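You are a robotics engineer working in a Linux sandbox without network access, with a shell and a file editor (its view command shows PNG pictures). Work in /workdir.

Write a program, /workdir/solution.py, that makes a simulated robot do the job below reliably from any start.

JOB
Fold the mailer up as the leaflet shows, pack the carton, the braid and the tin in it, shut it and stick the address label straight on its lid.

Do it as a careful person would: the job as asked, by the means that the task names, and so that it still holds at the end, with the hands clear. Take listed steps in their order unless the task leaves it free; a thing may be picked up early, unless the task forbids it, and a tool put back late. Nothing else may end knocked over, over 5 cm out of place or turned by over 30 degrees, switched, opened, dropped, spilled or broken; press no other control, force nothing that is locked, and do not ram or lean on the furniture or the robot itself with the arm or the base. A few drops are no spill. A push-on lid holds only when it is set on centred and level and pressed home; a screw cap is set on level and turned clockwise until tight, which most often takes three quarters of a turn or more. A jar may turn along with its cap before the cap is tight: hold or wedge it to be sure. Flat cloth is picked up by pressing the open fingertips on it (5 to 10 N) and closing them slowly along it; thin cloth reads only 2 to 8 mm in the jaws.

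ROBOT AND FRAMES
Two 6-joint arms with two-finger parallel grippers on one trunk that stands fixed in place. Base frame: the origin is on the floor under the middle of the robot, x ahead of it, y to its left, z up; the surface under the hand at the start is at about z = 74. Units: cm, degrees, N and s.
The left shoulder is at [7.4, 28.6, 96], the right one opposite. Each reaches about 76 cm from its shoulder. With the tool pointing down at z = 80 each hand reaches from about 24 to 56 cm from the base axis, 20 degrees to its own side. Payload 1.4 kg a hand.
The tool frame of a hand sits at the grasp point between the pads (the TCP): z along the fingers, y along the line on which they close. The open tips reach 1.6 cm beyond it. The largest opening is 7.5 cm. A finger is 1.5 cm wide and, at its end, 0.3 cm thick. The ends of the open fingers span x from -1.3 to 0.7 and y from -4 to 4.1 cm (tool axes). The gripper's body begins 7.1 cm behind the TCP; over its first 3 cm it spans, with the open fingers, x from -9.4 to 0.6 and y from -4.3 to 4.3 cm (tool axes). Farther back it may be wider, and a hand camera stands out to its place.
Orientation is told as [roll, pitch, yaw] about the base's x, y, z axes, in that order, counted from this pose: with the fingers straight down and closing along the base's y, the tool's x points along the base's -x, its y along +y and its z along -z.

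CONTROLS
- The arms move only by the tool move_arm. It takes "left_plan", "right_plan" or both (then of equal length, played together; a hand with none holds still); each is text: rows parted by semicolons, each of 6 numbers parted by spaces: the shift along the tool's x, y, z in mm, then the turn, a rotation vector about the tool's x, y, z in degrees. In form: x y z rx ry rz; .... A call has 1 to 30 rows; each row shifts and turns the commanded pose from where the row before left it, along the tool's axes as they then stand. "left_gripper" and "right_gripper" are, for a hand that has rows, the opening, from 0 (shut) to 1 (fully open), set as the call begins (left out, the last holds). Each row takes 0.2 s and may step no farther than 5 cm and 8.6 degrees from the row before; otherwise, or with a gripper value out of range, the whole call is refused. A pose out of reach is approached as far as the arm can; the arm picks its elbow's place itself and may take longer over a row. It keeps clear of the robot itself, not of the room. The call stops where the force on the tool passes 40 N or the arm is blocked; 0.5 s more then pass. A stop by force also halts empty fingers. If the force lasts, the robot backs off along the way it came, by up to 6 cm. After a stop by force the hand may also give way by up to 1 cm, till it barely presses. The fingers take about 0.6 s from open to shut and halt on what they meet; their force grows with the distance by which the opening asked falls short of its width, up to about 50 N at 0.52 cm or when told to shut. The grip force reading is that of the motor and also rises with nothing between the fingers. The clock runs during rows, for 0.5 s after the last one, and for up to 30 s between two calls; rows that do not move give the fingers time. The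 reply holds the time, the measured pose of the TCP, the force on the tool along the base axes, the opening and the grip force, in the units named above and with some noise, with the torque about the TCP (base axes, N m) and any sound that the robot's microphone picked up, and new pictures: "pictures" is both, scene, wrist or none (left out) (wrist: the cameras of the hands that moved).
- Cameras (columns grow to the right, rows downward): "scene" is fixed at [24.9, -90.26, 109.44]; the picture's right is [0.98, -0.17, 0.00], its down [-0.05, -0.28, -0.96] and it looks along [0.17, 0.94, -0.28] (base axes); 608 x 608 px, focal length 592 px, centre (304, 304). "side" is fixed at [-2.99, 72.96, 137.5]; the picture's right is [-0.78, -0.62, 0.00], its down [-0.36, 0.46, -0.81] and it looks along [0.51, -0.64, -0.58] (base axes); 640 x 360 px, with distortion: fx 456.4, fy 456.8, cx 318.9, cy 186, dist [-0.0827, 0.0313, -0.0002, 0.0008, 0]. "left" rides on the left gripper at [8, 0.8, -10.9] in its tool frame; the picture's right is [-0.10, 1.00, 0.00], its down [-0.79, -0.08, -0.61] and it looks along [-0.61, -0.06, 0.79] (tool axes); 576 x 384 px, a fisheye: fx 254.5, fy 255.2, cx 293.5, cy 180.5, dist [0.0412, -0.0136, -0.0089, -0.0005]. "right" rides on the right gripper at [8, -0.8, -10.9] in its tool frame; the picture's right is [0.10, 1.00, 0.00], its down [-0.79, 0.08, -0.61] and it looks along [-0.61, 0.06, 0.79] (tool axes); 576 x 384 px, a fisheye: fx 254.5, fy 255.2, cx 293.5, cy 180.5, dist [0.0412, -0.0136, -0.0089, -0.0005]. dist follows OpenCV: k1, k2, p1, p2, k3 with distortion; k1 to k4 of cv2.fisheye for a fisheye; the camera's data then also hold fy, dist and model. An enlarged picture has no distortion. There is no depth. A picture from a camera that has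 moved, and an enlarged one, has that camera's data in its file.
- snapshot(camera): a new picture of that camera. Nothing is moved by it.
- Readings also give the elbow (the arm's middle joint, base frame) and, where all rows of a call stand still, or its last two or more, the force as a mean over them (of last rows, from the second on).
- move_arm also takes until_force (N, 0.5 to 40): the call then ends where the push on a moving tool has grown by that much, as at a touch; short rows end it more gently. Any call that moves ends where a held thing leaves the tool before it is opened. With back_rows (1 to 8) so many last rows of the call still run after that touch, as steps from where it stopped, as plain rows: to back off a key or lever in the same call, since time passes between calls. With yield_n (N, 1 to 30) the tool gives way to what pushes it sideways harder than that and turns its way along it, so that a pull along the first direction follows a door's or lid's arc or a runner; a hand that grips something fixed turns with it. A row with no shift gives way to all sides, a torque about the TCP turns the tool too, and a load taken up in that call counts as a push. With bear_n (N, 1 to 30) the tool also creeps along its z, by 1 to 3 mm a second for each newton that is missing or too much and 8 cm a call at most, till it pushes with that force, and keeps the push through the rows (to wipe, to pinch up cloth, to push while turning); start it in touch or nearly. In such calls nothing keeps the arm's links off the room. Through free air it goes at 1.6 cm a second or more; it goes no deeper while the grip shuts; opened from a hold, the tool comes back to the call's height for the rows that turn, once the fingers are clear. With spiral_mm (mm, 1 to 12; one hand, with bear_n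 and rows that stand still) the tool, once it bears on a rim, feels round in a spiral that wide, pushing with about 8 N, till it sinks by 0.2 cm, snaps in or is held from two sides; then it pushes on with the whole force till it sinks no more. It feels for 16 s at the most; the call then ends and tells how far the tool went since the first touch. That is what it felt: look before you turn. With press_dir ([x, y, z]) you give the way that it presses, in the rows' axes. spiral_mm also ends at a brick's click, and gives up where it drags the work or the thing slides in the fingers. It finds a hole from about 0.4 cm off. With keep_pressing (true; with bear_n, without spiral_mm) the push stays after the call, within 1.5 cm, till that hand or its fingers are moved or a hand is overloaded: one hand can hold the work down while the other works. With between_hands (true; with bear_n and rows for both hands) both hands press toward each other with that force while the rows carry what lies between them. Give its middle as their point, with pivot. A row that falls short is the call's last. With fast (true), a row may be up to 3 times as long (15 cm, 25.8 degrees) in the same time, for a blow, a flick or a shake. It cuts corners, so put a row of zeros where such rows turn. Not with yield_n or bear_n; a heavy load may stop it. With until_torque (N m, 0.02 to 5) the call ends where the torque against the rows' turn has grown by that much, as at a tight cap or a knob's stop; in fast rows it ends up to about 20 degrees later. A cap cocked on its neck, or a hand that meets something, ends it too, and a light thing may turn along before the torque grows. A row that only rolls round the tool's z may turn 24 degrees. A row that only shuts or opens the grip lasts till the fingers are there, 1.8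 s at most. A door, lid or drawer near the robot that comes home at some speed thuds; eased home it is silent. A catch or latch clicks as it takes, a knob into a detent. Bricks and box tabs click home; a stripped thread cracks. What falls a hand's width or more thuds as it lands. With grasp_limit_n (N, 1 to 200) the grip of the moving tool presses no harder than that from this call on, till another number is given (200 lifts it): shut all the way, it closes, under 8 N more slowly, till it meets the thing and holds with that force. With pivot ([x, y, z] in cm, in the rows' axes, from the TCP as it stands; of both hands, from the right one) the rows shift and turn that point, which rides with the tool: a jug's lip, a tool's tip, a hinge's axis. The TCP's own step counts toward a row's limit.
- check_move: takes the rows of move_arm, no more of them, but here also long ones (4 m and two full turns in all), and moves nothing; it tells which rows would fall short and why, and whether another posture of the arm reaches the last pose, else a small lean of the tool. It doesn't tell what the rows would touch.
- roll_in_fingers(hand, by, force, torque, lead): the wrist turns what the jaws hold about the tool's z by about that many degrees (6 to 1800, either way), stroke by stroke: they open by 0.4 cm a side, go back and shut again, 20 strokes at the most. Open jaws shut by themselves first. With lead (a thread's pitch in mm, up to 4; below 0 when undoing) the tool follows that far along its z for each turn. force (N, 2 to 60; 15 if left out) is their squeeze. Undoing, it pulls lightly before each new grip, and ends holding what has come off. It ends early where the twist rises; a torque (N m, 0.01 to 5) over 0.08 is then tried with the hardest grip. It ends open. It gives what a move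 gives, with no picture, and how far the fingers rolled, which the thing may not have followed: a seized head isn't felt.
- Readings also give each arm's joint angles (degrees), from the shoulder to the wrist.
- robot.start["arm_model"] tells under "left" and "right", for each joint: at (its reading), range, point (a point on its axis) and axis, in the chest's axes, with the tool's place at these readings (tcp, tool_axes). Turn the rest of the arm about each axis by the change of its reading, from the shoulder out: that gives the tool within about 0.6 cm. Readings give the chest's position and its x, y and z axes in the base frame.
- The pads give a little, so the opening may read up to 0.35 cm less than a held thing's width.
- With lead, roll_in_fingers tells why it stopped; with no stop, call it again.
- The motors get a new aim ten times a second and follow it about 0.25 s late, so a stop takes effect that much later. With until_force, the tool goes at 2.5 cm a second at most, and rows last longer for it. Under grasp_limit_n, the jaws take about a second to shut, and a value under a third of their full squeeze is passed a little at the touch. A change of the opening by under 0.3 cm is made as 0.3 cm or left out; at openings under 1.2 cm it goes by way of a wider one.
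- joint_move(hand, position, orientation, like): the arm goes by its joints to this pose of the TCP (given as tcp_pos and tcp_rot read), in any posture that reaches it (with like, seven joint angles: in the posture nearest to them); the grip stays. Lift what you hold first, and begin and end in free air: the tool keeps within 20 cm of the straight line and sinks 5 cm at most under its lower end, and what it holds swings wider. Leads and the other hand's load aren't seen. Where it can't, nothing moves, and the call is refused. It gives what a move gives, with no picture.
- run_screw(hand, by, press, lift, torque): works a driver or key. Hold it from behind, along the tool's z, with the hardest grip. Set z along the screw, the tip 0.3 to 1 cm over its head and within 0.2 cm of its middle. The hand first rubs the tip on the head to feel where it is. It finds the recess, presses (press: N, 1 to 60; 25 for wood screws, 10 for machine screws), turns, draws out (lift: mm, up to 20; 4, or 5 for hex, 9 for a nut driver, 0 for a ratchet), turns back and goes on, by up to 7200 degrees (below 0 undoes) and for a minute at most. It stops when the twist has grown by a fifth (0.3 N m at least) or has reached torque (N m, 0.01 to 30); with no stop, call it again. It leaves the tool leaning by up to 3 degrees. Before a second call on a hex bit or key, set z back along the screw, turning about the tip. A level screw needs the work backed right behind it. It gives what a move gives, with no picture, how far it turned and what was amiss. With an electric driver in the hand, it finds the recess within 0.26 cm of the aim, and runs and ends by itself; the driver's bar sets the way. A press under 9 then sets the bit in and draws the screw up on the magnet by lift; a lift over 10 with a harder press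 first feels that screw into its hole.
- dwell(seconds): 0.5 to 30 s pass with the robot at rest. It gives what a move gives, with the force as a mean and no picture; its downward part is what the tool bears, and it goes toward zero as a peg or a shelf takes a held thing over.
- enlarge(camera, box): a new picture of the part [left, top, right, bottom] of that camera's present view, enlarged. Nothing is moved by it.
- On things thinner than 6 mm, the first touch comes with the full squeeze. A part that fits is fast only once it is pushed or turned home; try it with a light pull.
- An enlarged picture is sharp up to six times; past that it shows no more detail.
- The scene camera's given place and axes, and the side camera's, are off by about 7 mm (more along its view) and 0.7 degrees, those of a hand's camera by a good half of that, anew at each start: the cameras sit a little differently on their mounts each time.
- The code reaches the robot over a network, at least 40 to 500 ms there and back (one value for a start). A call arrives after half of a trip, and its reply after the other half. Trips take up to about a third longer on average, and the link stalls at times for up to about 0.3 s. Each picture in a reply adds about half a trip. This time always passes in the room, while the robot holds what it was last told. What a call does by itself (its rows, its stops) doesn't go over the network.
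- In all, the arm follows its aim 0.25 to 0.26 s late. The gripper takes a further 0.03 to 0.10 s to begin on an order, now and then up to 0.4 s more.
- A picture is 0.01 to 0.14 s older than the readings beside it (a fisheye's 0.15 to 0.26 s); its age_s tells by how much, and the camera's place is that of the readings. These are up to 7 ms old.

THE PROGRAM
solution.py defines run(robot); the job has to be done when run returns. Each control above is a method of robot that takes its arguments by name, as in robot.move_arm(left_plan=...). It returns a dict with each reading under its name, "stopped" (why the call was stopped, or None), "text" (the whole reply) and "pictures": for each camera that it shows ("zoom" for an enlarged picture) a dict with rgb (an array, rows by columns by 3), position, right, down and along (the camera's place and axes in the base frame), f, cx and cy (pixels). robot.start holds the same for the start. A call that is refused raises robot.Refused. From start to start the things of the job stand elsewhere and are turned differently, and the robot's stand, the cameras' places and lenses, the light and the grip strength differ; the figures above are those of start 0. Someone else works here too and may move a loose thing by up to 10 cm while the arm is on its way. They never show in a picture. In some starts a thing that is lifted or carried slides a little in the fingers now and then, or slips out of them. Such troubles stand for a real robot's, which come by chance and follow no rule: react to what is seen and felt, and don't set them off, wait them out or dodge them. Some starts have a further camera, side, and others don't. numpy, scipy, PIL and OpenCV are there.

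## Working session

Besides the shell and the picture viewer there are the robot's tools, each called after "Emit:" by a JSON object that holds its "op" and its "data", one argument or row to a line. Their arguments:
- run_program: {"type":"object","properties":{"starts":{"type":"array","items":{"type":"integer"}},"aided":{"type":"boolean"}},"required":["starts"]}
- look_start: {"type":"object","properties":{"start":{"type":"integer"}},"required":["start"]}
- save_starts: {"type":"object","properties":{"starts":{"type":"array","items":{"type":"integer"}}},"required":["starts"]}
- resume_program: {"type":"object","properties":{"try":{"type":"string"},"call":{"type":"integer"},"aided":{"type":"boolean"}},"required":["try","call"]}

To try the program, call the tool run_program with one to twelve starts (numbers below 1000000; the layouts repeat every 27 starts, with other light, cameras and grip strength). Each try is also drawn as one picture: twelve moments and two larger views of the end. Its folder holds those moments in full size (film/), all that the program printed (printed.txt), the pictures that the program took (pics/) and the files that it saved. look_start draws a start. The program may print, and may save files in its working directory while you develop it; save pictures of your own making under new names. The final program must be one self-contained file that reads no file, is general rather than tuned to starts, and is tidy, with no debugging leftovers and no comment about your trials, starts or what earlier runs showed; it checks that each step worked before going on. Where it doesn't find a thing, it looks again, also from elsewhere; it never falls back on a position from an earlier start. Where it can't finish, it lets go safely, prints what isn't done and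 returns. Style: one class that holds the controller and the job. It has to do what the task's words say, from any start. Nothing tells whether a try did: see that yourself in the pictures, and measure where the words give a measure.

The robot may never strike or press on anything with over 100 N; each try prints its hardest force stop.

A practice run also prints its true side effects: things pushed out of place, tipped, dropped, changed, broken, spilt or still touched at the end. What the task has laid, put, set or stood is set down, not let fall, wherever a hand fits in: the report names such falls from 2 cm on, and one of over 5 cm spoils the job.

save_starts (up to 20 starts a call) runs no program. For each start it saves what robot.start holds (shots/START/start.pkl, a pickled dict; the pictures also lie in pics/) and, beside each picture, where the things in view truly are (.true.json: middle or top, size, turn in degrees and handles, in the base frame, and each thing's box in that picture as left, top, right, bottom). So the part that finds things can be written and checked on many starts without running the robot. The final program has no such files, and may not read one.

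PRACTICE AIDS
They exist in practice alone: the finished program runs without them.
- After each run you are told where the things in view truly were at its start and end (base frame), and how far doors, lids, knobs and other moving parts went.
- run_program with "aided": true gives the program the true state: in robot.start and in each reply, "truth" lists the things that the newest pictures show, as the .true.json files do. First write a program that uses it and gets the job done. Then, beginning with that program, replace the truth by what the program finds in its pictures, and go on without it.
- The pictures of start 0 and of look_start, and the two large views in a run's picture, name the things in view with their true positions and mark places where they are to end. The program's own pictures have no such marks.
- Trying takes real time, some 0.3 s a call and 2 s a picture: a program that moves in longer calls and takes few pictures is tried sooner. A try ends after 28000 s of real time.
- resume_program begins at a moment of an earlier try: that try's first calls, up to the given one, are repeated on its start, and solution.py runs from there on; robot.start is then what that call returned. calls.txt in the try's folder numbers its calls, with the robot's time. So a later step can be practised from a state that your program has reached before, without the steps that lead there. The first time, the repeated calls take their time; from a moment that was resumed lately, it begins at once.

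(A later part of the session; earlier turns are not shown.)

```bash
cd /workdir; cat src/1_core.py
```

```text
class Trouble(Exception):
    """A step did not work."""


class MailerJob:
    """Controls the two arms and does the job."""

    def __init__(self, robot):
        self.robot, self.reply = robot, robot.start
        chest = np.array(robot.start['chest position'])
        self.arms = {}
        for hand in HANDS:
            model = robot.start['arm_model'][hand]
            self.arms[hand] = {
                'at': np.array(model['at'])[JOINTS], 'range': np.array(model['range'])[JOINTS],
                'points': np.array(model['point'])[JOINTS] + chest, 'axes': unit(np.array(model['axis'])[JOINTS]),
                'tcp': np.array(model['tcp']) + chest,
                'tool': Rotation.from_matrix(np.array(model['tool_axes']).T).as_matrix()}
        self.errors = {hand: USUAL_ERRORS.copy() for hand in HANDS}
        self.command = {hand: self.reading(hand) for hand in HANDS}
        self.aim = {hand: self.where(hand) for hand in HANDS}
        self.sightings, self.mounts, self.browns = [], [], {}
        self.place = np.array([0, 0, -90.])
        self.angles = {}
        self.clicks = 0
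        self.pinned = self.holding = self.carrying = None

    # ------------------------------------------------------------ arms

    def forward(self, hand, joints):
        """The tool's pose, and the joints' axes and places, at these joint angles."""
        arm, turn, shift, axes, points = self.arms[hand], np.eye(3), np.zeros(3), [], []
        for axis, point, angle in zip(arm['axes'], arm['points'], joints - arm['at']):
            axes.append(turn @ axis)
            points.append(turn @ point + shift)
            turn = turn @ spin(axis * angle)
            shift = points[-1] - turn @ point
        return turn @ arm['tcp'] + shift, turn @ arm['tool'], np.array(axes), np.array(points)

    def inverse(self, hand, tcp, tool, joints=None, margin=1):
        """Joint angles for a pose, and by how much they miss it."""
        arm = self.arms[hand]
        joints = np.array([0, 20, 80, 80, 90, 0.]) if joints is None else joints
        for _ in range(60):
            now, now_tool, axes, points = self.forward(hand, joints)
            miss = np.r_[tcp - now, 20 * np.radians(spin_of(tool @ now_tool.T))]
            if np.linalg.norm(miss) < .005:
                break
            slope = np.r_[np.cross(axes, now - points).T, 20 * axes.T]
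            step = np.degrees(np.linalg.solve(slope.T @ slope + .5 * np.eye(6), slope.T @ miss))
            step *= min(1, 20 / np.abs(step).max())
            joints = np.clip(joints + step, arm['range'][:, 0] + margin, arm['range'][:, 1] - margin)
        return joints, np.linalg.norm(miss)

    def weight_on(self, hand, joints):
        """The torques (N m) that the arm's own weight puts on its joints."""
        tcp, tool, axes, points = self.forward(hand, joints)
        masses = np.array([0, 1.2, 1, .4, .4, .7])
        centres = np.array([points[0], points[1:3].mean(0), points[2:4].mean(0), points[4], points[4],
                            tcp - 12 * tool[:, 2]])
        return np.array([axes[i] @ np.cross(masses[i:] @ (centres[i:] - points[i]), -.098 * Z) for i in range(6)])

    @staticmethod
    def deflection(errors, torques):
        """How far the joints truly stand from their readings under these torques."""
        return errors[:6] + np.r_[0, errors[12:], 0] * torques

    def reading(self, hand):
        turn = Rotation.from_euler('xyz', self.reply[f'{hand}_tcp_rot'], degrees=True).as_matrix()
        return np.array(self.reply[f'{hand}_tcp_pos']), turn * [-1, 1, -1]

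    def joints(self, hand):
        return self.inverse(hand, *self.reading(hand), np.array(self.reply[f'{hand}_joint angles'])[JOINTS], 0)[0]

    def where(self, hand):
        """The tool's true pose in the base frame."""
        joints = self.joints(hand)
        joints = joints + self.deflection(self.errors[hand], self.weight_on(hand, joints))
        return self.forward(hand, joints)[:2] + (np.zeros(6),)

    def to_base(self, target, place=None):
        origin, axes = frame_of(self.place if place is None else place)
        return origin + axes @ target[0], axes @ target[1], (target[2].reshape(2, 3) @ axes.T).ravel()

    def to_mailer(self, target):
        origin, axes = frame_of(self.place)
        return axes.T @ (target[0] - origin), axes.T @ target[1], (target[2].reshape(2, 3) @ axes).ravel()

    def reaches(self, hand, targets, place=None):
        """Whether the arm reaches these poses with its joints well inside their ranges."""
        joints = None
        for target in targets:
            joints, miss = self.inverse(hand, *self.to_base(target, place)[:2], joints, 6)
            if miss > .1:
                return False
        return True

    def least_pitch(self, hand, targets_at, pitches, place=None):
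        """The first of the pitches at which the arm reaches all of targets_at(pitch)."""
        for pitch in pitches:
            if self.reaches(hand, targets_at(pitch), place):
                return pitch
        raise Trouble(f'the {hand} hand cannot reach its work')

    def command_for(self, hand, target, joints):
        """The pose to ask for so that the soft arm gets to the target and pushes as it says."""
        tcp, tool, wrench = target
        joints, miss = self.inverse(hand, tcp, tool, joints)
        if miss > .5:
            raise Trouble(f'a pose is out of the {hand} hand\'s reach')
        _, _, axes, points = self.forward(hand, joints)
        push = (np.cross(axes, tcp - points) @ wrench[:3] + axes @ wrench[3:]) / 100
        sag = self.deflection(self.errors[hand], self.weight_on(hand, joints) - push)
        return self.forward(hand, joints - sag + np.degrees(push / STIFFNESS))[:2], joints

    def drive(self, ways, grip=None, step=3.0, hold=0, **options):
        """Moves the hands through poses of the base frame, in rows no longer than step."""
        rows = {hand: [] for hand in ways}
        last = {hand: self.aim[hand] for hand in ways}
        for k in range(max(map(len, ways.values()))):
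            goal = {hand: way[min(k, len(way) - 1)] for hand, way in ways.items()}
            change = {hand: (goal[hand][0] - a[0], spin_of(a[1].T @ goal[hand][1]), goal[hand][2] - a[2])
                      for hand, a in last.items()}
            count = max(int(np.ceil(max(np.linalg.norm(shift) / step, np.linalg.norm(turn) / min(7.5, 4 * step),
                                        np.linalg.norm(push[:3]) / 3, .5) - 1e-6))
                        for shift, turn, push in change.values())
            for hand, (shift, turn, push) in change.items():
                a = last[hand]
                rows[hand] += [(a[0] + shift * t, a[1] @ spin(turn * t), a[2] + push * t)
                               for t in np.arange(1, count + 1) / count]
            last = goal
        for hand in ways:
            rows[hand] += rows[hand][-1:] * hold
        grips = {f'{hand}_gripper': gap / OPENING for hand, gap in (grip or {}).items()}
        while any(rows.values()):
            self.listen(self.robot.move_arm(**{f'{hand}_plan': self.plan(hand, way[:30]) for hand, way in rows.items()},
                                            **grips, **options))
            stop, done = self.reply['stopped'] or 'out of reach' * ('short' in self.reply['text']), 30
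            if stop:
                count = max(map(len, rows.values()))
                rows = {hand: rows.get(hand, [self.aim[hand]] * count) for hand in HANDS}
                for hand in HANDS if self.reply['stopped'] else ways:
                    self.command[hand], self.aim[hand] = self.reading(hand), self.where(hand)
                if 'left the tool' not in stop:
                    raise Trouble(f'a move was cut short: {stop}')
                if self.carrying:
                    raise Trouble(f'the {self.carrying} slipped out of the fingers')
                done = min(int(re.search(r'\d+', stop)[0]), count - 3)
            rows = {hand: way[max(0, done):] for hand, way in rows.items()}

    def plan(self, hand, rows):
        """The text that takes one hand through these poses."""
        joints, steps = self.joints(hand), []
        for row in rows:
            (tcp, tool), joints = self.command_for(hand, row, joints)
            before, axes = self.command[hand]
            shift, turn = (tcp - before) @ axes, spin_of(axes.T @ tool)
            share = 1 / max(1, np.linalg.norm(shift) / 4.9, np.linalg.norm(turn) / 8.5)
            steps.append(' '.join(f'{x * share:.3f}' for x in [*shift * 10, *turn]))
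            self.command[hand], self.aim[hand] = (before + axes @ shift * share, axes @ spin(turn * share)), row
        return ';'.join(steps)

    def listen(self, reply):
        self.reply = reply
        self.clicks += str(reply.get('heard', '')).count('click')

    def move(self, ways, grip=None, **options):
        """Moves the hands through poses of the mailer's frame."""
        self.drive({hand: [self.to_base(target) for target in way] for hand, way in ways.items()}, grip, **options)

    def go(self, hand, *way, grip=None, **options):
        self.move({hand: way}, None if grip is None else {hand: grip}, **options)

    def pin(self, hand, u, v, tilt=25, pitches=(0, 8, 16, 24, 32), force=15, above=9):
        """Holds the card down on the table with one hand's shut fingertips."""
        def at(pitch, up=0, push=(0, 0, 0)):
            return pose((u, v, CARD + up), across(hand, tilt, pitch), tip_for(pitch), push)

        pitch = self.least_pitch(hand, lambda p: [at(p), at(p, 9)], pitches)
        self.go(hand, at(pitch, above), at(pitch, 1), grip=0)
        self.go(hand, at(pitch, -.1), at(pitch, -.1, -force * Z), step=.4)
        self.pinned = hand, np.array([u, v, CARD - .1]), across(hand, tilt, pitch), tip_for(pitch), -force * Z

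    def unpin(self, up=9):
        hand, point, axes, part, _ = self.pinned
        self.go(hand, pose(point + .2 * Z, axes, part), pose(point + up * Z, axes, part))
        self.pinned = None

    def work(self, hand, *way, grip=None, **options):
        """Moves one hand while the pinning hand takes up its sideways push."""
        holder, point, axes, part, push = self.pinned
        bracing = [pose(point, axes, part, push - target[2][:3] * [.7, .7, 0]) for target in way]
        self.move({hand: way, holder: bracing}, None if grip is None else {hand: grip}, **options)

    def settle(self, *hands):
        """In free air, draws the remembered command toward the reading, so that no offset builds up."""
        for hand in hands:
            (tcp, tool), (now, now_tool) = self.command[hand], self.reading(hand)
            self.command[hand] = tcp + .3 * (now - tcp), tool @ spin(.3 * spin_of(tool.T @ now_tool))

    # ------------------------------------------------------------ cameras

    def raw_view(self, hand):
        picture, joints = self.robot.snapshot(camera=hand)['pictures'][hand], self.joints(hand)
        return dict(make_view(picture), hand=hand, tool=self.reading(hand), joints=joints,
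                    torques=self.weight_on(hand, joints), gap=self.reply[f'{hand}_finger_gap'])

    def corrected(self, view, errors=None):
        """The view with its camera where it truly was."""
        errors = self.errors[view['hand']] if errors is None else errors
        tcp, tool = self.forward(view['hand'], view['joints'] + self.deflection(errors, view['torques']))[:2]
        read, read_tool = view['tool']
        return dict(view, tool=(tcp, tool), position=tcp + tool @ ((view['position'] - read) @ read_tool + errors[6:9]),
                    axes=view['axes'] @ read_tool @ spin(errors[9:12]).T @ tool.T)

    def view(self, hand):
        return dict(self.corrected(self.raw_view(hand)), browns=self.browns[hand])

    def locate(self, views, creases=(), reaches=(12, 8, 4, 3), fixed=False):
        """Fits the mailer's place and the named creases to its outline; gives the share of it that fits."""
        def state(x):
            return self.place + x[:3], {**self.angles, **{name: self.angles.get(name, 0) + change
                                                          for name, change in zip(creases, x[3:])}}

        def model(x):
            points = np.concatenate(list(mailer_rims(*state(x)).values()))
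            return [(view, points + Z * CARD / 2) for view in views]

        def wanted(x):
            return np.concatenate([against_table(view, mailer_rims(*state(x))) for view in views])

        spread = ([.02, .02, .1] if fixed else [1, 1, 3]) + [10] * len(creases)
        x, _, seen = fit_edges(model, [view['brown'] for view in views], spread, reaches, .05, wanted)
        visible = wanted(x) & np.concatenate([clear(view, points) for view, points in model(x)])
        holding = self.holding and self.to_base(self.holding[1])
        self.place, self.angles = state(x)
        self.holding = self.holding and (self.holding[0], self.to_mailer(holding))
        return (seen & visible).sum() / max(visible.sum(), 30)

    def calibrate(self, sightings):
        """Fits the arms' errors and the blank's places to groups of pictures of the flat blank."""
        def misfit(x):
            errors = dict(zip(HANDS, x[:32].reshape(2, 16)))
            parts = [(errors[hand] - USUAL_ERRORS) / ERROR_SPREAD for hand in HANDS]
            parts += [weight @ (errors[hand][6:12] - mount) for hand, mount, weight in self.mounts]
            for group, place in zip(sightings, x[32:].reshape(-1, 3)):
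                origin, axes = frame_of(place)
                for raw, position, camera, weight in group['views']:
                    view = self.corrected(raw, errors[raw['hand']])
                    parts.append(weight @ np.r_[(view['position'] - origin) @ axes - position,
                                                spin_of((view['axes'] @ axes).T @ camera)])
            return np.concatenate(parts)

        first = np.concatenate([self.errors[hand] for hand in HANDS] + [group['place'] for group in sightings])
        fit = least_squares(misfit, first, max_nfev=6)
        newest = fit.fun[-6 * len(sightings[-1]['views']):]
        return fit.x, np.sqrt(np.mean(newest ** 2))

    def survey(self, stations):
        """Looks at the flat blank from several stations, which calibrates the arms and finds the blank."""
        for _ in range(3):
            group, views = {'views': []}, []
            for station in stations:
                self.drive({hand: [station[hand]] for hand in HANDS}, {hand: OPENING for hand in HANDS}, step=4)
                self.settle(*HANDS)
                for hand in HANDS:
                    raw = self.raw_view(hand)
                    mount, known, share = mount_from_fingers(raw)
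                    if share > .7:
                        spread = np.linalg.inv(known) + np.diag([.06] * 3 + [.1] * 3) ** 2
                        self.mounts.append((hand, mount, np.linalg.cholesky(np.linalg.inv(spread)).T))
                    view = self.corrected(raw)
                    place = blank_seen_at(view)
                    view, known, count, share = camera_from_blank(view, place)
                    if count < 80 or share < .75:
                        continue
                    origin, axes = frame_of(place)
                    both = np.kron(np.eye(2), axes)
                    spread = 2 * both.T @ np.linalg.inv(known) @ both + np.diag([.07] * 3 + [.12] * 3) ** 2
                    numbers = {key: raw[key] for key in ('hand', 'tool', 'joints', 'torques', 'position', 'axes')}
                    group['views'].append((numbers, (view['position'] - origin) @ axes, view['axes'] @ axes,
                                           np.linalg.cholesky(np.linalg.inv(spread)).T))
                    group['place'] = place
                    views.append(raw)
                    inside = cv2.erode(cover(view, mailer_rims(place, {})), np.ones((7, 7))) > own_hand(raw)
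                    red, green, blue = table_colour(view, place)
                    self.browns[hand] = (red - blue) / (red + green + blue + 60), np.median(view['brown'][inside])
            if {view['hand'] for view in views} != set(HANDS):
                continue
            x, misfit = self.calibrate(self.sightings + [group])
            if misfit < 2.5:
                self.errors, self.place = dict(zip(HANDS, x[:32].reshape(2, 16))), x[-3:]
                self.sightings.append(dict(group, place=self.place))
                self.aim = {hand: self.where(hand) for hand in HANDS}
                return [self.corrected(view) for view in views]
        raise Trouble('the flat mailer was not found')
```

```bash
cd /workdir; cat src/2_drag.py src/3_fold.py
```

```text
    # ------------------------------------------------------------ placing the blank

    def look_around(self):
        """Brings the hands over the table and takes the first pictures."""
        def station(x, y, z, axes):
            return {hand: self.to_base(pose((SIDE[hand] * y, x, z), axes(hand)), (0, 0, -90)) for hand in HANDS}

        stations = [station(30, 13, 25, across),
                    station(36, 20, 20, lambda hand: along(hand, 0, 10)),
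                    station(33, 24, 21, lambda hand: across(hand, 0, -8))]
        ways = {}
        for hand in HANDS:
            now, goal = self.joints(hand), self.inverse(hand, *stations[0][hand][:2])[0]
            ways[hand] = [self.forward(hand, now + (goal - now) * t)[:2] + (np.zeros(6),) for t in (.25, .5, .75)]
        self.drive(ways, step=4)
        for _ in range(2):
            things = slate_things(self.survey(stations), self.place)
            sides = [[thing for thing in things if g * (thing[:, 1].mean() - self.place[1]) > 15] for g in (-1, 1)]
            if all(sides):
                self.tray, self.feeder = (min(side, key=lambda thing: np.linalg.norm(thing.mean(0) - self.place[:2]))
                                          for side in sides)
                return
            stations = [station(32, 16, 27, across), station(38, 30, 24, lambda hand: across(hand, 0, -8))]
        raise Trouble('the tray and the label feeder were not both found')

    def crowding(self, places, outline):
        """By how much points (u + iv) of the mailer, at each of these places, come too near the tray and the feeder."""
        spots = (places[..., :2] @ [1, 1j])[..., None] + np.exp(1j * np.radians(places[..., 2:])) * outline
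        rows, columns = np.clip(spots.real * 4, 0, 399).astype(int), np.clip(spots.imag * 4 + 300, 0, 599).astype(int)
        total = 0
        for thing, room in ((self.tray, 1), (self.feeder, 2)):
            inside = cv2.fillPoly(np.zeros((400, 600), np.uint8), [np.int32(thing[:, ::-1] * 4 + [300, 0])], 1)
            distance = (ndimage.distance_transform_edt(1 - inside) - ndimage.distance_transform_edt(inside)) / 4
            total = total + np.maximum(0, room - distance[rows, columns].min(-1)) ** 1.5
        return total

    def free_place(self, outline, x, y):
        """A place near (x, y), square to the robot, at which these points of the mailer have room."""
        places = np.stack(np.meshgrid(x + np.arange(-1.5, 3, .5), np.arange(-16, 16.1, .5), np.arange(-100, -79, 2.5)), -1)
        cost = 12 * self.crowding(places, outline) + np.abs(places - [x, y, -90]) @ [3, 1, .7]
        return places.reshape(-1, 3)[cost.argmin()]

    def sliding_path(self, goal):
        """Places through which the blank gets to the goal without sweeping anything aside."""
        detours = np.stack(np.meshgrid(np.arange(-8, 7, 2), np.arange(-8, 9, 2), [-.35, 0, .35]), -1).reshape(-1, 3)
        vias = (self.place + goal) / 2 + detours * [1, 1, goal[2] - self.place[2]]
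        paths = np.concatenate([np.linspace(self.place, vias, 7, axis=1), np.linspace(vias, goal, 7, axis=1)[:, 1:]], 1)
        cost = 10 * self.crowding(paths, BLANK).sum(1) + np.abs(detours) @ [1, 1, 6] + 5 * np.maximum(0, 33 - vias[:, 0])
        return paths[cost.argmin(), ::3]

    def press_points(self, path):
        """Two points of the blank, one for each hand, that stay in easy reach all along the path."""
        card = np.zeros((200, 200), np.uint8)
        for panel in PANELS.values():
            cv2.fillPoly(card, [np.int32(np.array(panel[3])[:, ::-1] * 3 + 100)], 1)
        card, best = cv2.erode(card, np.ones((9, 9))), (np.inf, None)
        for u, v, slant in np.ndindex(7, 6, 7):
            line = spin(Z * (10 * slant - 30 - 90 - (path[0, 2] + path[-1, 2]) / 2))[:, 0]
            points = {hand: np.array([2 * u - 6, 2 * v - 6, CARD]) + SIDE[hand] * 9.5 * line for hand in HANDS}
            if all(card[tuple(np.int32(point[:2] * 3 + 100))] for point in points.values()):
                cost = .1 * np.hypot(2 * u - 6, 2 * v - 9) + .3 * abs(slant - 3)
                for hand, point in points.items():
                    spots = np.array([origin + axes @ point for origin, axes in map(frame_of, path)])
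                    far = np.linalg.norm(spots[:, :2] - self.arms[hand]['points'][0, :2], axis=1).max()
                    cost += max(0, far - 46) ** 1.5 / 2 + 2 * max(0, 30 - spots[:, 0].min())
                best = min(best, (cost, points), key=lambda choice: choice[0])
        return best[1]

    def slide(self, path):
        """Drags the flat blank along a path with a fingertip of each hand."""
        square, ways = (0, 0, -90), {}
        for hand, point in self.press_points(path).items():
            spots = [spin(Z * 90) @ (origin + axes @ point - TABLE * Z) for origin, axes in map(frame_of, path)]

            def at(k, up=0, push=(0, 0, 0), hand=hand, spots=spots):
                pitch = self.least_pitch(hand, lambda p: [pose(spots[k] + z * Z, across(hand, 12, p)) for z in (0, 6)],
                                         range(0, 46, 5), square)
                return self.to_base(pose(spots[k] + up * Z, across(hand, 12, pitch), tip_for(pitch), push), square)

            pulls = [7 * step / max(.4, np.linalg.norm(step)) - 8 * Z for step in np.diff(spots, axis=0)]
            last = len(spots) - 1
            ways[hand] = ([at(0, 7), at(0, 1)], [at(0, -.2), at(0, -.1, -8 * Z), at(0, -.1, pulls[0])],
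                          [at(k + 1, -.1, pull) for k, pull in enumerate(pulls)],
                          [at(last, -.1, -8 * Z), at(last, .3), at(last, 1), at(last, 8)])
        for k, (step, hold) in enumerate(((3, 0), (.4, 0), (1, 1), (3, 0))):
            self.drive({hand: ways[hand][k] for hand in HANDS}, {hand: 0 for hand in HANDS}, step, hold)

    def station(self, u, v, z, axes):
        return {hand: self.to_base(pose((SIDE[hand] * u, v, z), axes(hand))) for hand in HANDS}

    def square_up(self):
        """Brings the blank to its working place and calibrates the arms there."""
        elbow_room = [u + 1j * v for u in (-23, 19) for v in range(-10, 17, 2)]
        goal = self.free_place(np.r_[BLANK, elbow_room], np.clip(37, self.place[0] - 12, self.place[0] + 4), 0)
        for _ in range(4):
            if (np.abs(goal - self.place) < [.8, .8, 2]).all():
                break
            self.slide(self.sliding_path(goal))
            self.place = goal
            self.survey([self.station(11, -6, 17, lambda hand: across(hand, 5, -5))])
        else:
            raise Trouble('the blank would not slide to its working place')
        self.survey([self.station(15, -4, 11, lambda hand: along(hand, 0, 15)),
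                     self.station(9, -6, 12, lambda hand: along(hand, 25, -5)),
                     self.station(12, -1, 10, lambda hand: across(hand, 35, 0)),
                     self.station(10, 2, 12, lambda hand: across(hand, 10, 25))])

    # ------------------------------------------------------------ folding the box

    def measure(self, hands, name, candidates):
        """Looks at one crease and gives its angle."""
        views = [self.view(hand) for hand in hands]
        self.angles[name] = likeliest(views, self.place, self.angles, name, candidates)
        self.locate(views, [name])
        return self.angles[name]

    def astray(self, hand):
        """How far the hand is from where it was sent."""
        return np.linalg.norm(self.where(hand)[0] - self.aim[hand][0])

    def bite(self, hand, at, edge, gap, top=40, force=12):
        """Catches a flat flap's edge with a finger pad and bends it up far enough to stay off the table."""
        self.go(hand, at(0, edge + .45, 8, up=9), grip=gap)
        for _ in range(3):
            self.go(hand, at(0, edge + .45, 8, up=1.2))
            self.go(hand, at(0, edge + .45, 8), at(0, edge + .45, 8, down=12), step=.3)
            self.work(hand, at(0, edge, 8, inward=force, down=9), step=.3, hold=1)
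            self.work(hand, at(0, edge, 8, inward=force, down=1),
                      *[at(a, edge, 8, inward=force, onward=3) for a in range(10, top + 1, 10)])
            caught = self.astray(hand) < 2.2
            self.work(hand, at(top, edge, 8, inward=3, onward=3), at(top - 4, edge + 1.2, 8), at(15, edge + 1.2, 15))
            if caught:
                break

    def crease_back_ear(self, hand):
        """Folds a back ear right over, so that it springs back to stand upright."""
        g, v, edge, gap, name = SIDE[hand], 7.5, 4.65, 4.5, f'{hand} back ear'

        def path(pitch):
            return arc((g * EAR, v, 0), g * U, across(hand, 0, pitch), gap, tip_for(pitch)[0])

        at = path(self.least_pitch(hand, lambda p: [path(p)(0, edge, 8), path(p)(0, edge, 8, up=9), path(p)(90, edge, 28)],
                                   range(5, 41, 5)))
        for _ in range(5):
            self.pin(OTHER[hand], -g * 2.5, v)
            if self.angles.get(name, 0) < 12:
                self.bite(hand, at, edge, gap)
            else:
                self.go(hand, at(15, edge + 1.2, 20, up=8), at(15, edge + 1.2, 20), grip=gap)
            self.go(hand, at(3, edge + .7, 28), at(6, edge - .4, 28), *[at(a, edge - .8, 28) for a in (20, 35, 50)],
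                    *[at(a, edge - 1.1, 28 + (a - 65) / 12, up=.15) for a in range(65, 166, 20)],
                    at(180, edge - 1.1, 37, down=3, up=.6), step=1, hold=2)
            self.peek(hand)
            self.go(hand, *[at(a, edge - .5, 30, up=.3) for a in (150, 120, 90, 65)], at(65, edge + 4, 20), step=2)
            self.unpin()
            if self.measure(HANDS, name, range(0, 131, 5)) > 65:
                return
        raise Trouble(f'the {name} would not fold')

    def park(self, hand, axes, u=18, v=-3, z=14, grip=None):
        self.go(hand, pose((SIDE[hand] * u, v, z), axes), grip=grip)

    def stand_front_wall(self):
        """Folds the front wall well over toward the base, so that it springs back to stand nearly upright."""
        edge, gap = LID - WALL, 4.5
        first, at = (arc((u, -WALL, 0), -V, along('right', 30), gap, .7) for u in (3, 6))
        self.park('right', across('right', 10))
        self.park('right', along('right'), v=-9)
        for _ in range(4):
            self.pin('left', 1.5, 0, 30, force=13)
            self.bite('right', first, edge, gap, 30, 15)
            self.unpin(3)
            self.pin('left', -4, 2.5, 15, force=13, above=3)
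            self.work('right', at(10, edge + 1.2, 20), at(2, edge + .7, 20), at(2, edge - .4, 20),
                      *[at(a, edge - .9, 20, onward=4) for a in (12, 20, 35, 50, 70, 85, 100)],
                      *[at(a, edge - 1.2, 20 + (a - 100) / 4, onward=push) for a, push in ((115, 4), (130, 6), (145, 10))],
                      step=1, hold=1)
            self.robot.dwell(seconds=20)
            self.peek('right')
            self.work('right', *[at(a, edge - 1, 20 + max(0, a - 100) / 4) for a in range(130, 54, -15)],
                      at(55, edge + 2.5, 10, up=4), step=2)
            self.unpin()
            if self.measure(HANDS, 'front', range(0, 91, 5)) > 60:
                self.park('left', across('left', 15))
                self.park('left', along('left', 22), 14, -8)
                return
        raise Trouble('the front wall would not fold')

    def on_front_wall(self, hand, u, z, push=(0, 0, 0)):
        """The pose in which the jaws straddle the front wall and hold it nearly upright."""
        turn = spin(U * 3)
        return pose(turn @ (SIDE[hand] * u, 0, z) - WALL * V, turn @ along(hand, 40), (-.6, 0, TIP), push)

    def crease_front_ear(self, hand):
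        """While one hand holds the front wall, the other sweeps its ear inward and pinches it flat."""
        g, holder, gap, radius, turn = SIDE[hand], OTHER[hand], 4.8, 3.3, spin(U * 3)

        def at(angle, up=0):
            return pose(turn @ (g * (EAR + radius * cos(angle)), radius * sin(angle), 3) + (0, -WALL, up),
                        turn @ along(hand, np.interp(angle, (-35, 60), (22, 40))), (-.6, -g * gap / 2, TIP))

        hold, pinch = self.on_front_wall(holder, 3, 4.5), self.on_front_wall(hand, 5.8, 3)
        self.move({holder: [self.on_front_wall(holder, 3, 11)], hand: [lifted(at(-35, 8), -2 * V)]}, {holder: 4, hand: gap})
        self.go(holder, hold)
        self.go(holder, hold, grip=0, hold=4, grasp_limit_n=40)
        self.move({holder: [self.on_front_wall(holder, 3, 4.5, -7 * Z)], hand: [lifted(at(-35), -2 * V)]}, step=1.5)
        self.go(hand, *[at(a) for a in range(-30, 136, 15)], step=1)
        self.go(hand, pinch, grip=0, hold=4, step=.5, grasp_limit_n=25)
        self.robot.dwell(seconds=1.5)
        self.go(hand, pinch, *[at(a) for a in range(135, 59, -15)], at(60, 8), grip=gap, step=1.5)
        self.go(holder, hold)
        self.go(holder, hold, hold, hold, self.on_front_wall(holder, 3, 11), grip=3)
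        self.angles[f'{hand} front ear'] = 94
        self.locate([self.view(hand) for hand in HANDS], ['front', f'{hand} front ear'])

    def on_back_ear(self, hand, angle, pitch, down=0, back=0):
        """The pose in which the jaws straddle a back ear while the back wall stands at this angle."""
        axes = across(hand, 0, pitch)
        return pose(spin(U * angle) @ (SIDE[hand] * EAR, 4.6, 2.8) + (0, WALL, CARD / 2) - back * axes[:, 2], axes,
                    (0, 0, 0), -down * Z)

    def raise_back_wall(self):
        """Turns the back wall upright by its ears, hand over hand; the left hand then keeps it there."""
        self.move({hand: [pose((SIDE[hand] * 14, -4, 16), along(hand)), pose((SIDE[hand] * 13, 0, 15), across(hand, 0, 10))]
                   for hand in HANDS})
        angle, before = 0, None
        for hand, until in (('left', 36), ('right', 72), ('left', 89)):
            first = self.least_pitch(hand, lambda p: [self.on_back_ear(hand, angle, p, back=b) for b in (0, 6)],
                                     range(45 - until + angle, 46, 3))
            self.go(hand, *[self.on_back_ear(hand, angle, first, back=b) for b in (7, 3)], grip=3)
            self.go(hand, self.on_back_ear(hand, angle, first), step=1)
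            self.go(hand, self.on_back_ear(hand, angle, first), grip=0, hold=4, grasp_limit_n=200)
            if before:
                self.go(OTHER[hand], before(), before(), before(), before(back=7), grip=3)
            self.go(hand, *[self.on_back_ear(hand, a, first + a - angle, 3) for a in np.linspace(angle, until, 5)], step=1)
            self.peek(hand)
            before = lambda back=0, state=(hand, until, first + until - angle): self.on_back_ear(*state, back=back)
            angle = until
        self.holding = 'left', before()
        self.hold(9)
        self.peek('left')
        self.zoom()

    def held(self, down, roll=0, inward=0):
        """The holding hand's pose when it presses the box down or rolls it up on its own side."""
        hand, (tcp, axes, _) = self.holding
        edge, turn = SIDE[hand] * OUTER * U, spin(V * SIDE[hand] * roll)
        return edge + turn @ (tcp - edge), turn @ axes, np.r_[-SIDE[hand] * inward, 0, -down, 0, 0, 0]

    def hold(self, down, roll=0):
        self.go(self.holding[0], self.held(down, roll), step=1)

    def let_go(self, hand, *onward, gap=3):
        """Opens the jaws where they are, lifts them off the wall that they held and goes on."""
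        here = lifted(self.to_mailer(self.aim[hand]), 0)
        self.go(hand, here)
        self.go(hand, here, here, here, lifted(here, (0, -1.5, 8.5)), *onward, grip=gap, step=2.5)

    def on_side(self, hand, u, z, tilt=0, gap=0):
        """The pose with the inner fingertip at a point, leaning back far enough to clear the lid."""
        return pose((SIDE[hand] * u, .4, z), across(hand, tilt, 32), (0, SIDE[hand] * gap / 2, TIP))

    def round_side(self, hand, z, angle, radius, *rest):
        """The same, with the point given by its angle and radius from a crease of the outer wall."""
        return self.on_side(hand, OUTER + radius * cos(angle), z + radius * sin(angle), *rest)

    def roll_side(self, hand):
        """Gets under a side strip while the other hand tips the box, and stands it up against the ears."""
        holder, gap = OTHER[hand], 5.4

        def at(*place):
            return self.round_side(hand, *place)

        self.move({hand: [self.on_side(hand, 20, 13, 25), self.on_side(hand, 26, 8, 40)],
                   holder: [self.held(3), self.held(2, 8)]}, {hand: 0})
        self.go(hand, self.on_side(hand, 26, 2.6, 45), self.on_side(hand, 22.4, 2.6, 45), step=1.5)
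        self.move({hand: [at(0, 14, 13, 45)], holder: [self.held(3), self.held(12)]}, step=1)
        self.go(hand, *[at(0, a, 13, 45) for a in (22, 33, 45)], step=1.5)
        self.peek(hand)
        self.go(hand, at(0, 50, 12.8, 40, gap), grip=gap, step=1)
        self.go(hand, at(0, 65, 12.5, 38, gap), at(0, 80, 11.5, 35, gap), at(0, 87, 10.5, 35, gap), step=1.5)
        self.move({hand: [at(HEIGHT, *place, gap) for place in ((100, 3.1, 35), (120, 3.3, 32), (140, 3.7, 27))],
                   holder: [self.held(12, 0, push) for push in (3, 5, 4)]}, step=1)
        self.peek(hand)

    def gap(self, hand):
        return self.reply[f'{hand}_finger_gap']

    def seat_tab(self, hand):
        """Rolls the inner wall down between the open jaws and pinches it until its tab is in the slot."""
        gap = 5.4

        def palm(up, down=0):
            return pose((SIDE[hand] * 9, -4.4, HEIGHT + .35 + up), across(hand, 0, 41), (.6, 0, -7.1), -down * Z)

        self.move({hand: [self.round_side(hand, HEIGHT, *place, gap) for place in ((160, 4.2, 20), (180, 4.7, 13))],
                   OTHER[hand]: [self.held(12, 0, 2), self.held(12)]}, step=1)
        self.go(hand, *[self.on_side(hand, *place, gap) for place in ((4.5, 5.5, 5), (4.3, 3, 0), (4.3, 1.6, 0))], step=1)
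        self.peek(hand)
        self.go(hand, self.on_side(hand, 6.7, 1.5, 0, 2.8), grip=2.8, hold=1, step=.7)
        self.go(hand, self.on_side(hand, 8.8, 1.5), grip=0, hold=5, grasp_limit_n=30)
        self.peek(hand)
        if self.gap(hand) < 1.3:
            self.go(hand, self.on_side(hand, 8.9, 1.5), self.on_side(hand, 8.9, 1.5), palm(.5), grip=1.8, step=1)
            self.go(hand, palm(0), palm(0, 8), step=.4, hold=1)
            self.go(hand, palm(0, 8), grip=0, hold=6)
            self.peek(hand)
            self.go(hand, palm(0, 8), grip=2.4, hold=2)
        seated = self.gap(hand) < 2.5
        self.let_go(hand)
        return seated

    def lock_side(self, hand):
        """Presses the rolled side wall down until its tab clicks."""
        g, clicks = SIDE[hand], self.clicks

        def top(up, down=0):
            return pose((g * 8.8, 0, HEIGHT + .15 + up), along(hand, 4, 8), push=-down * Z)

        for _ in range(3):
            if self.seat_tab(hand):
                self.go(hand, lifted(top(4), 2 * g * U), top(2), top(.9), grip=0)
                for force in (10, 14, 18):
                    self.go(hand, top(0), top(0, force), step=.4, hold=2)
                    self.peek(hand)
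                    if self.clicks > clicks:
                        self.go(hand, top(0), top(3), lifted(top(5), 4 * g * U), pose((g * 13, -1, 13), across(hand, 0, 20)))
                        self.angles.update({f'{hand} {name}': 90 for name in ('outer', 'top', 'inner')})
                        return
                self.go(hand, top(0), top(6))
            self.go(hand, self.on_side(hand, 14, 14, 35, 5.4), self.on_side(hand, 14, 8.5, 35, 5.4), grip=5.4)
            self.go(hand, self.on_side(hand, 6, 9.3, 30, 5.4), step=1.5)
        raise Trouble(f'the {hand} side wall would not lock')

    def take_by_side(self, hand):
        """Pinches a finished side wall."""
        grip = self.on_side(hand, 9, 3)
        self.go(hand, lifted(grip, (0, -1.5, 8)), grip=4)
        self.go(hand, grip, step=1.5)
        self.go(hand, grip, grip=0, hold=4, grasp_limit_n=200)
        self.holding = hand, grip

    def change_hands(self):
        """The right hand takes the box over and slides it to where the left strip has room."""
        self.take_by_side('right')
        self.let_go('left', pose((-13, -3, 16), across('left', 0, 12)))
        self.angles.update(back=88, front=88)
        self.locate([self.view('left')], ['lid'], (20, 12, 8, 4, 3))
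        room = [u + 1j * v for u in range(-37, 13, 2) for v in range(-8, 7, 2)]
        self.shift_box(self.free_place(room, 37.5, 0))
        self.locate([self.view('left')], ['lid'], (20, 12, 8, 4, 3))

    def shift_box(self, goal):
        """Slides the box over the table with the hand that holds it."""
        self.drive({self.holding[0]: [self.to_base(self.held(0), place) for place in np.linspace(self.place, goal, 5)]},
                   step=1.5, hold=2)
        self.place = np.array(goal, float)
```

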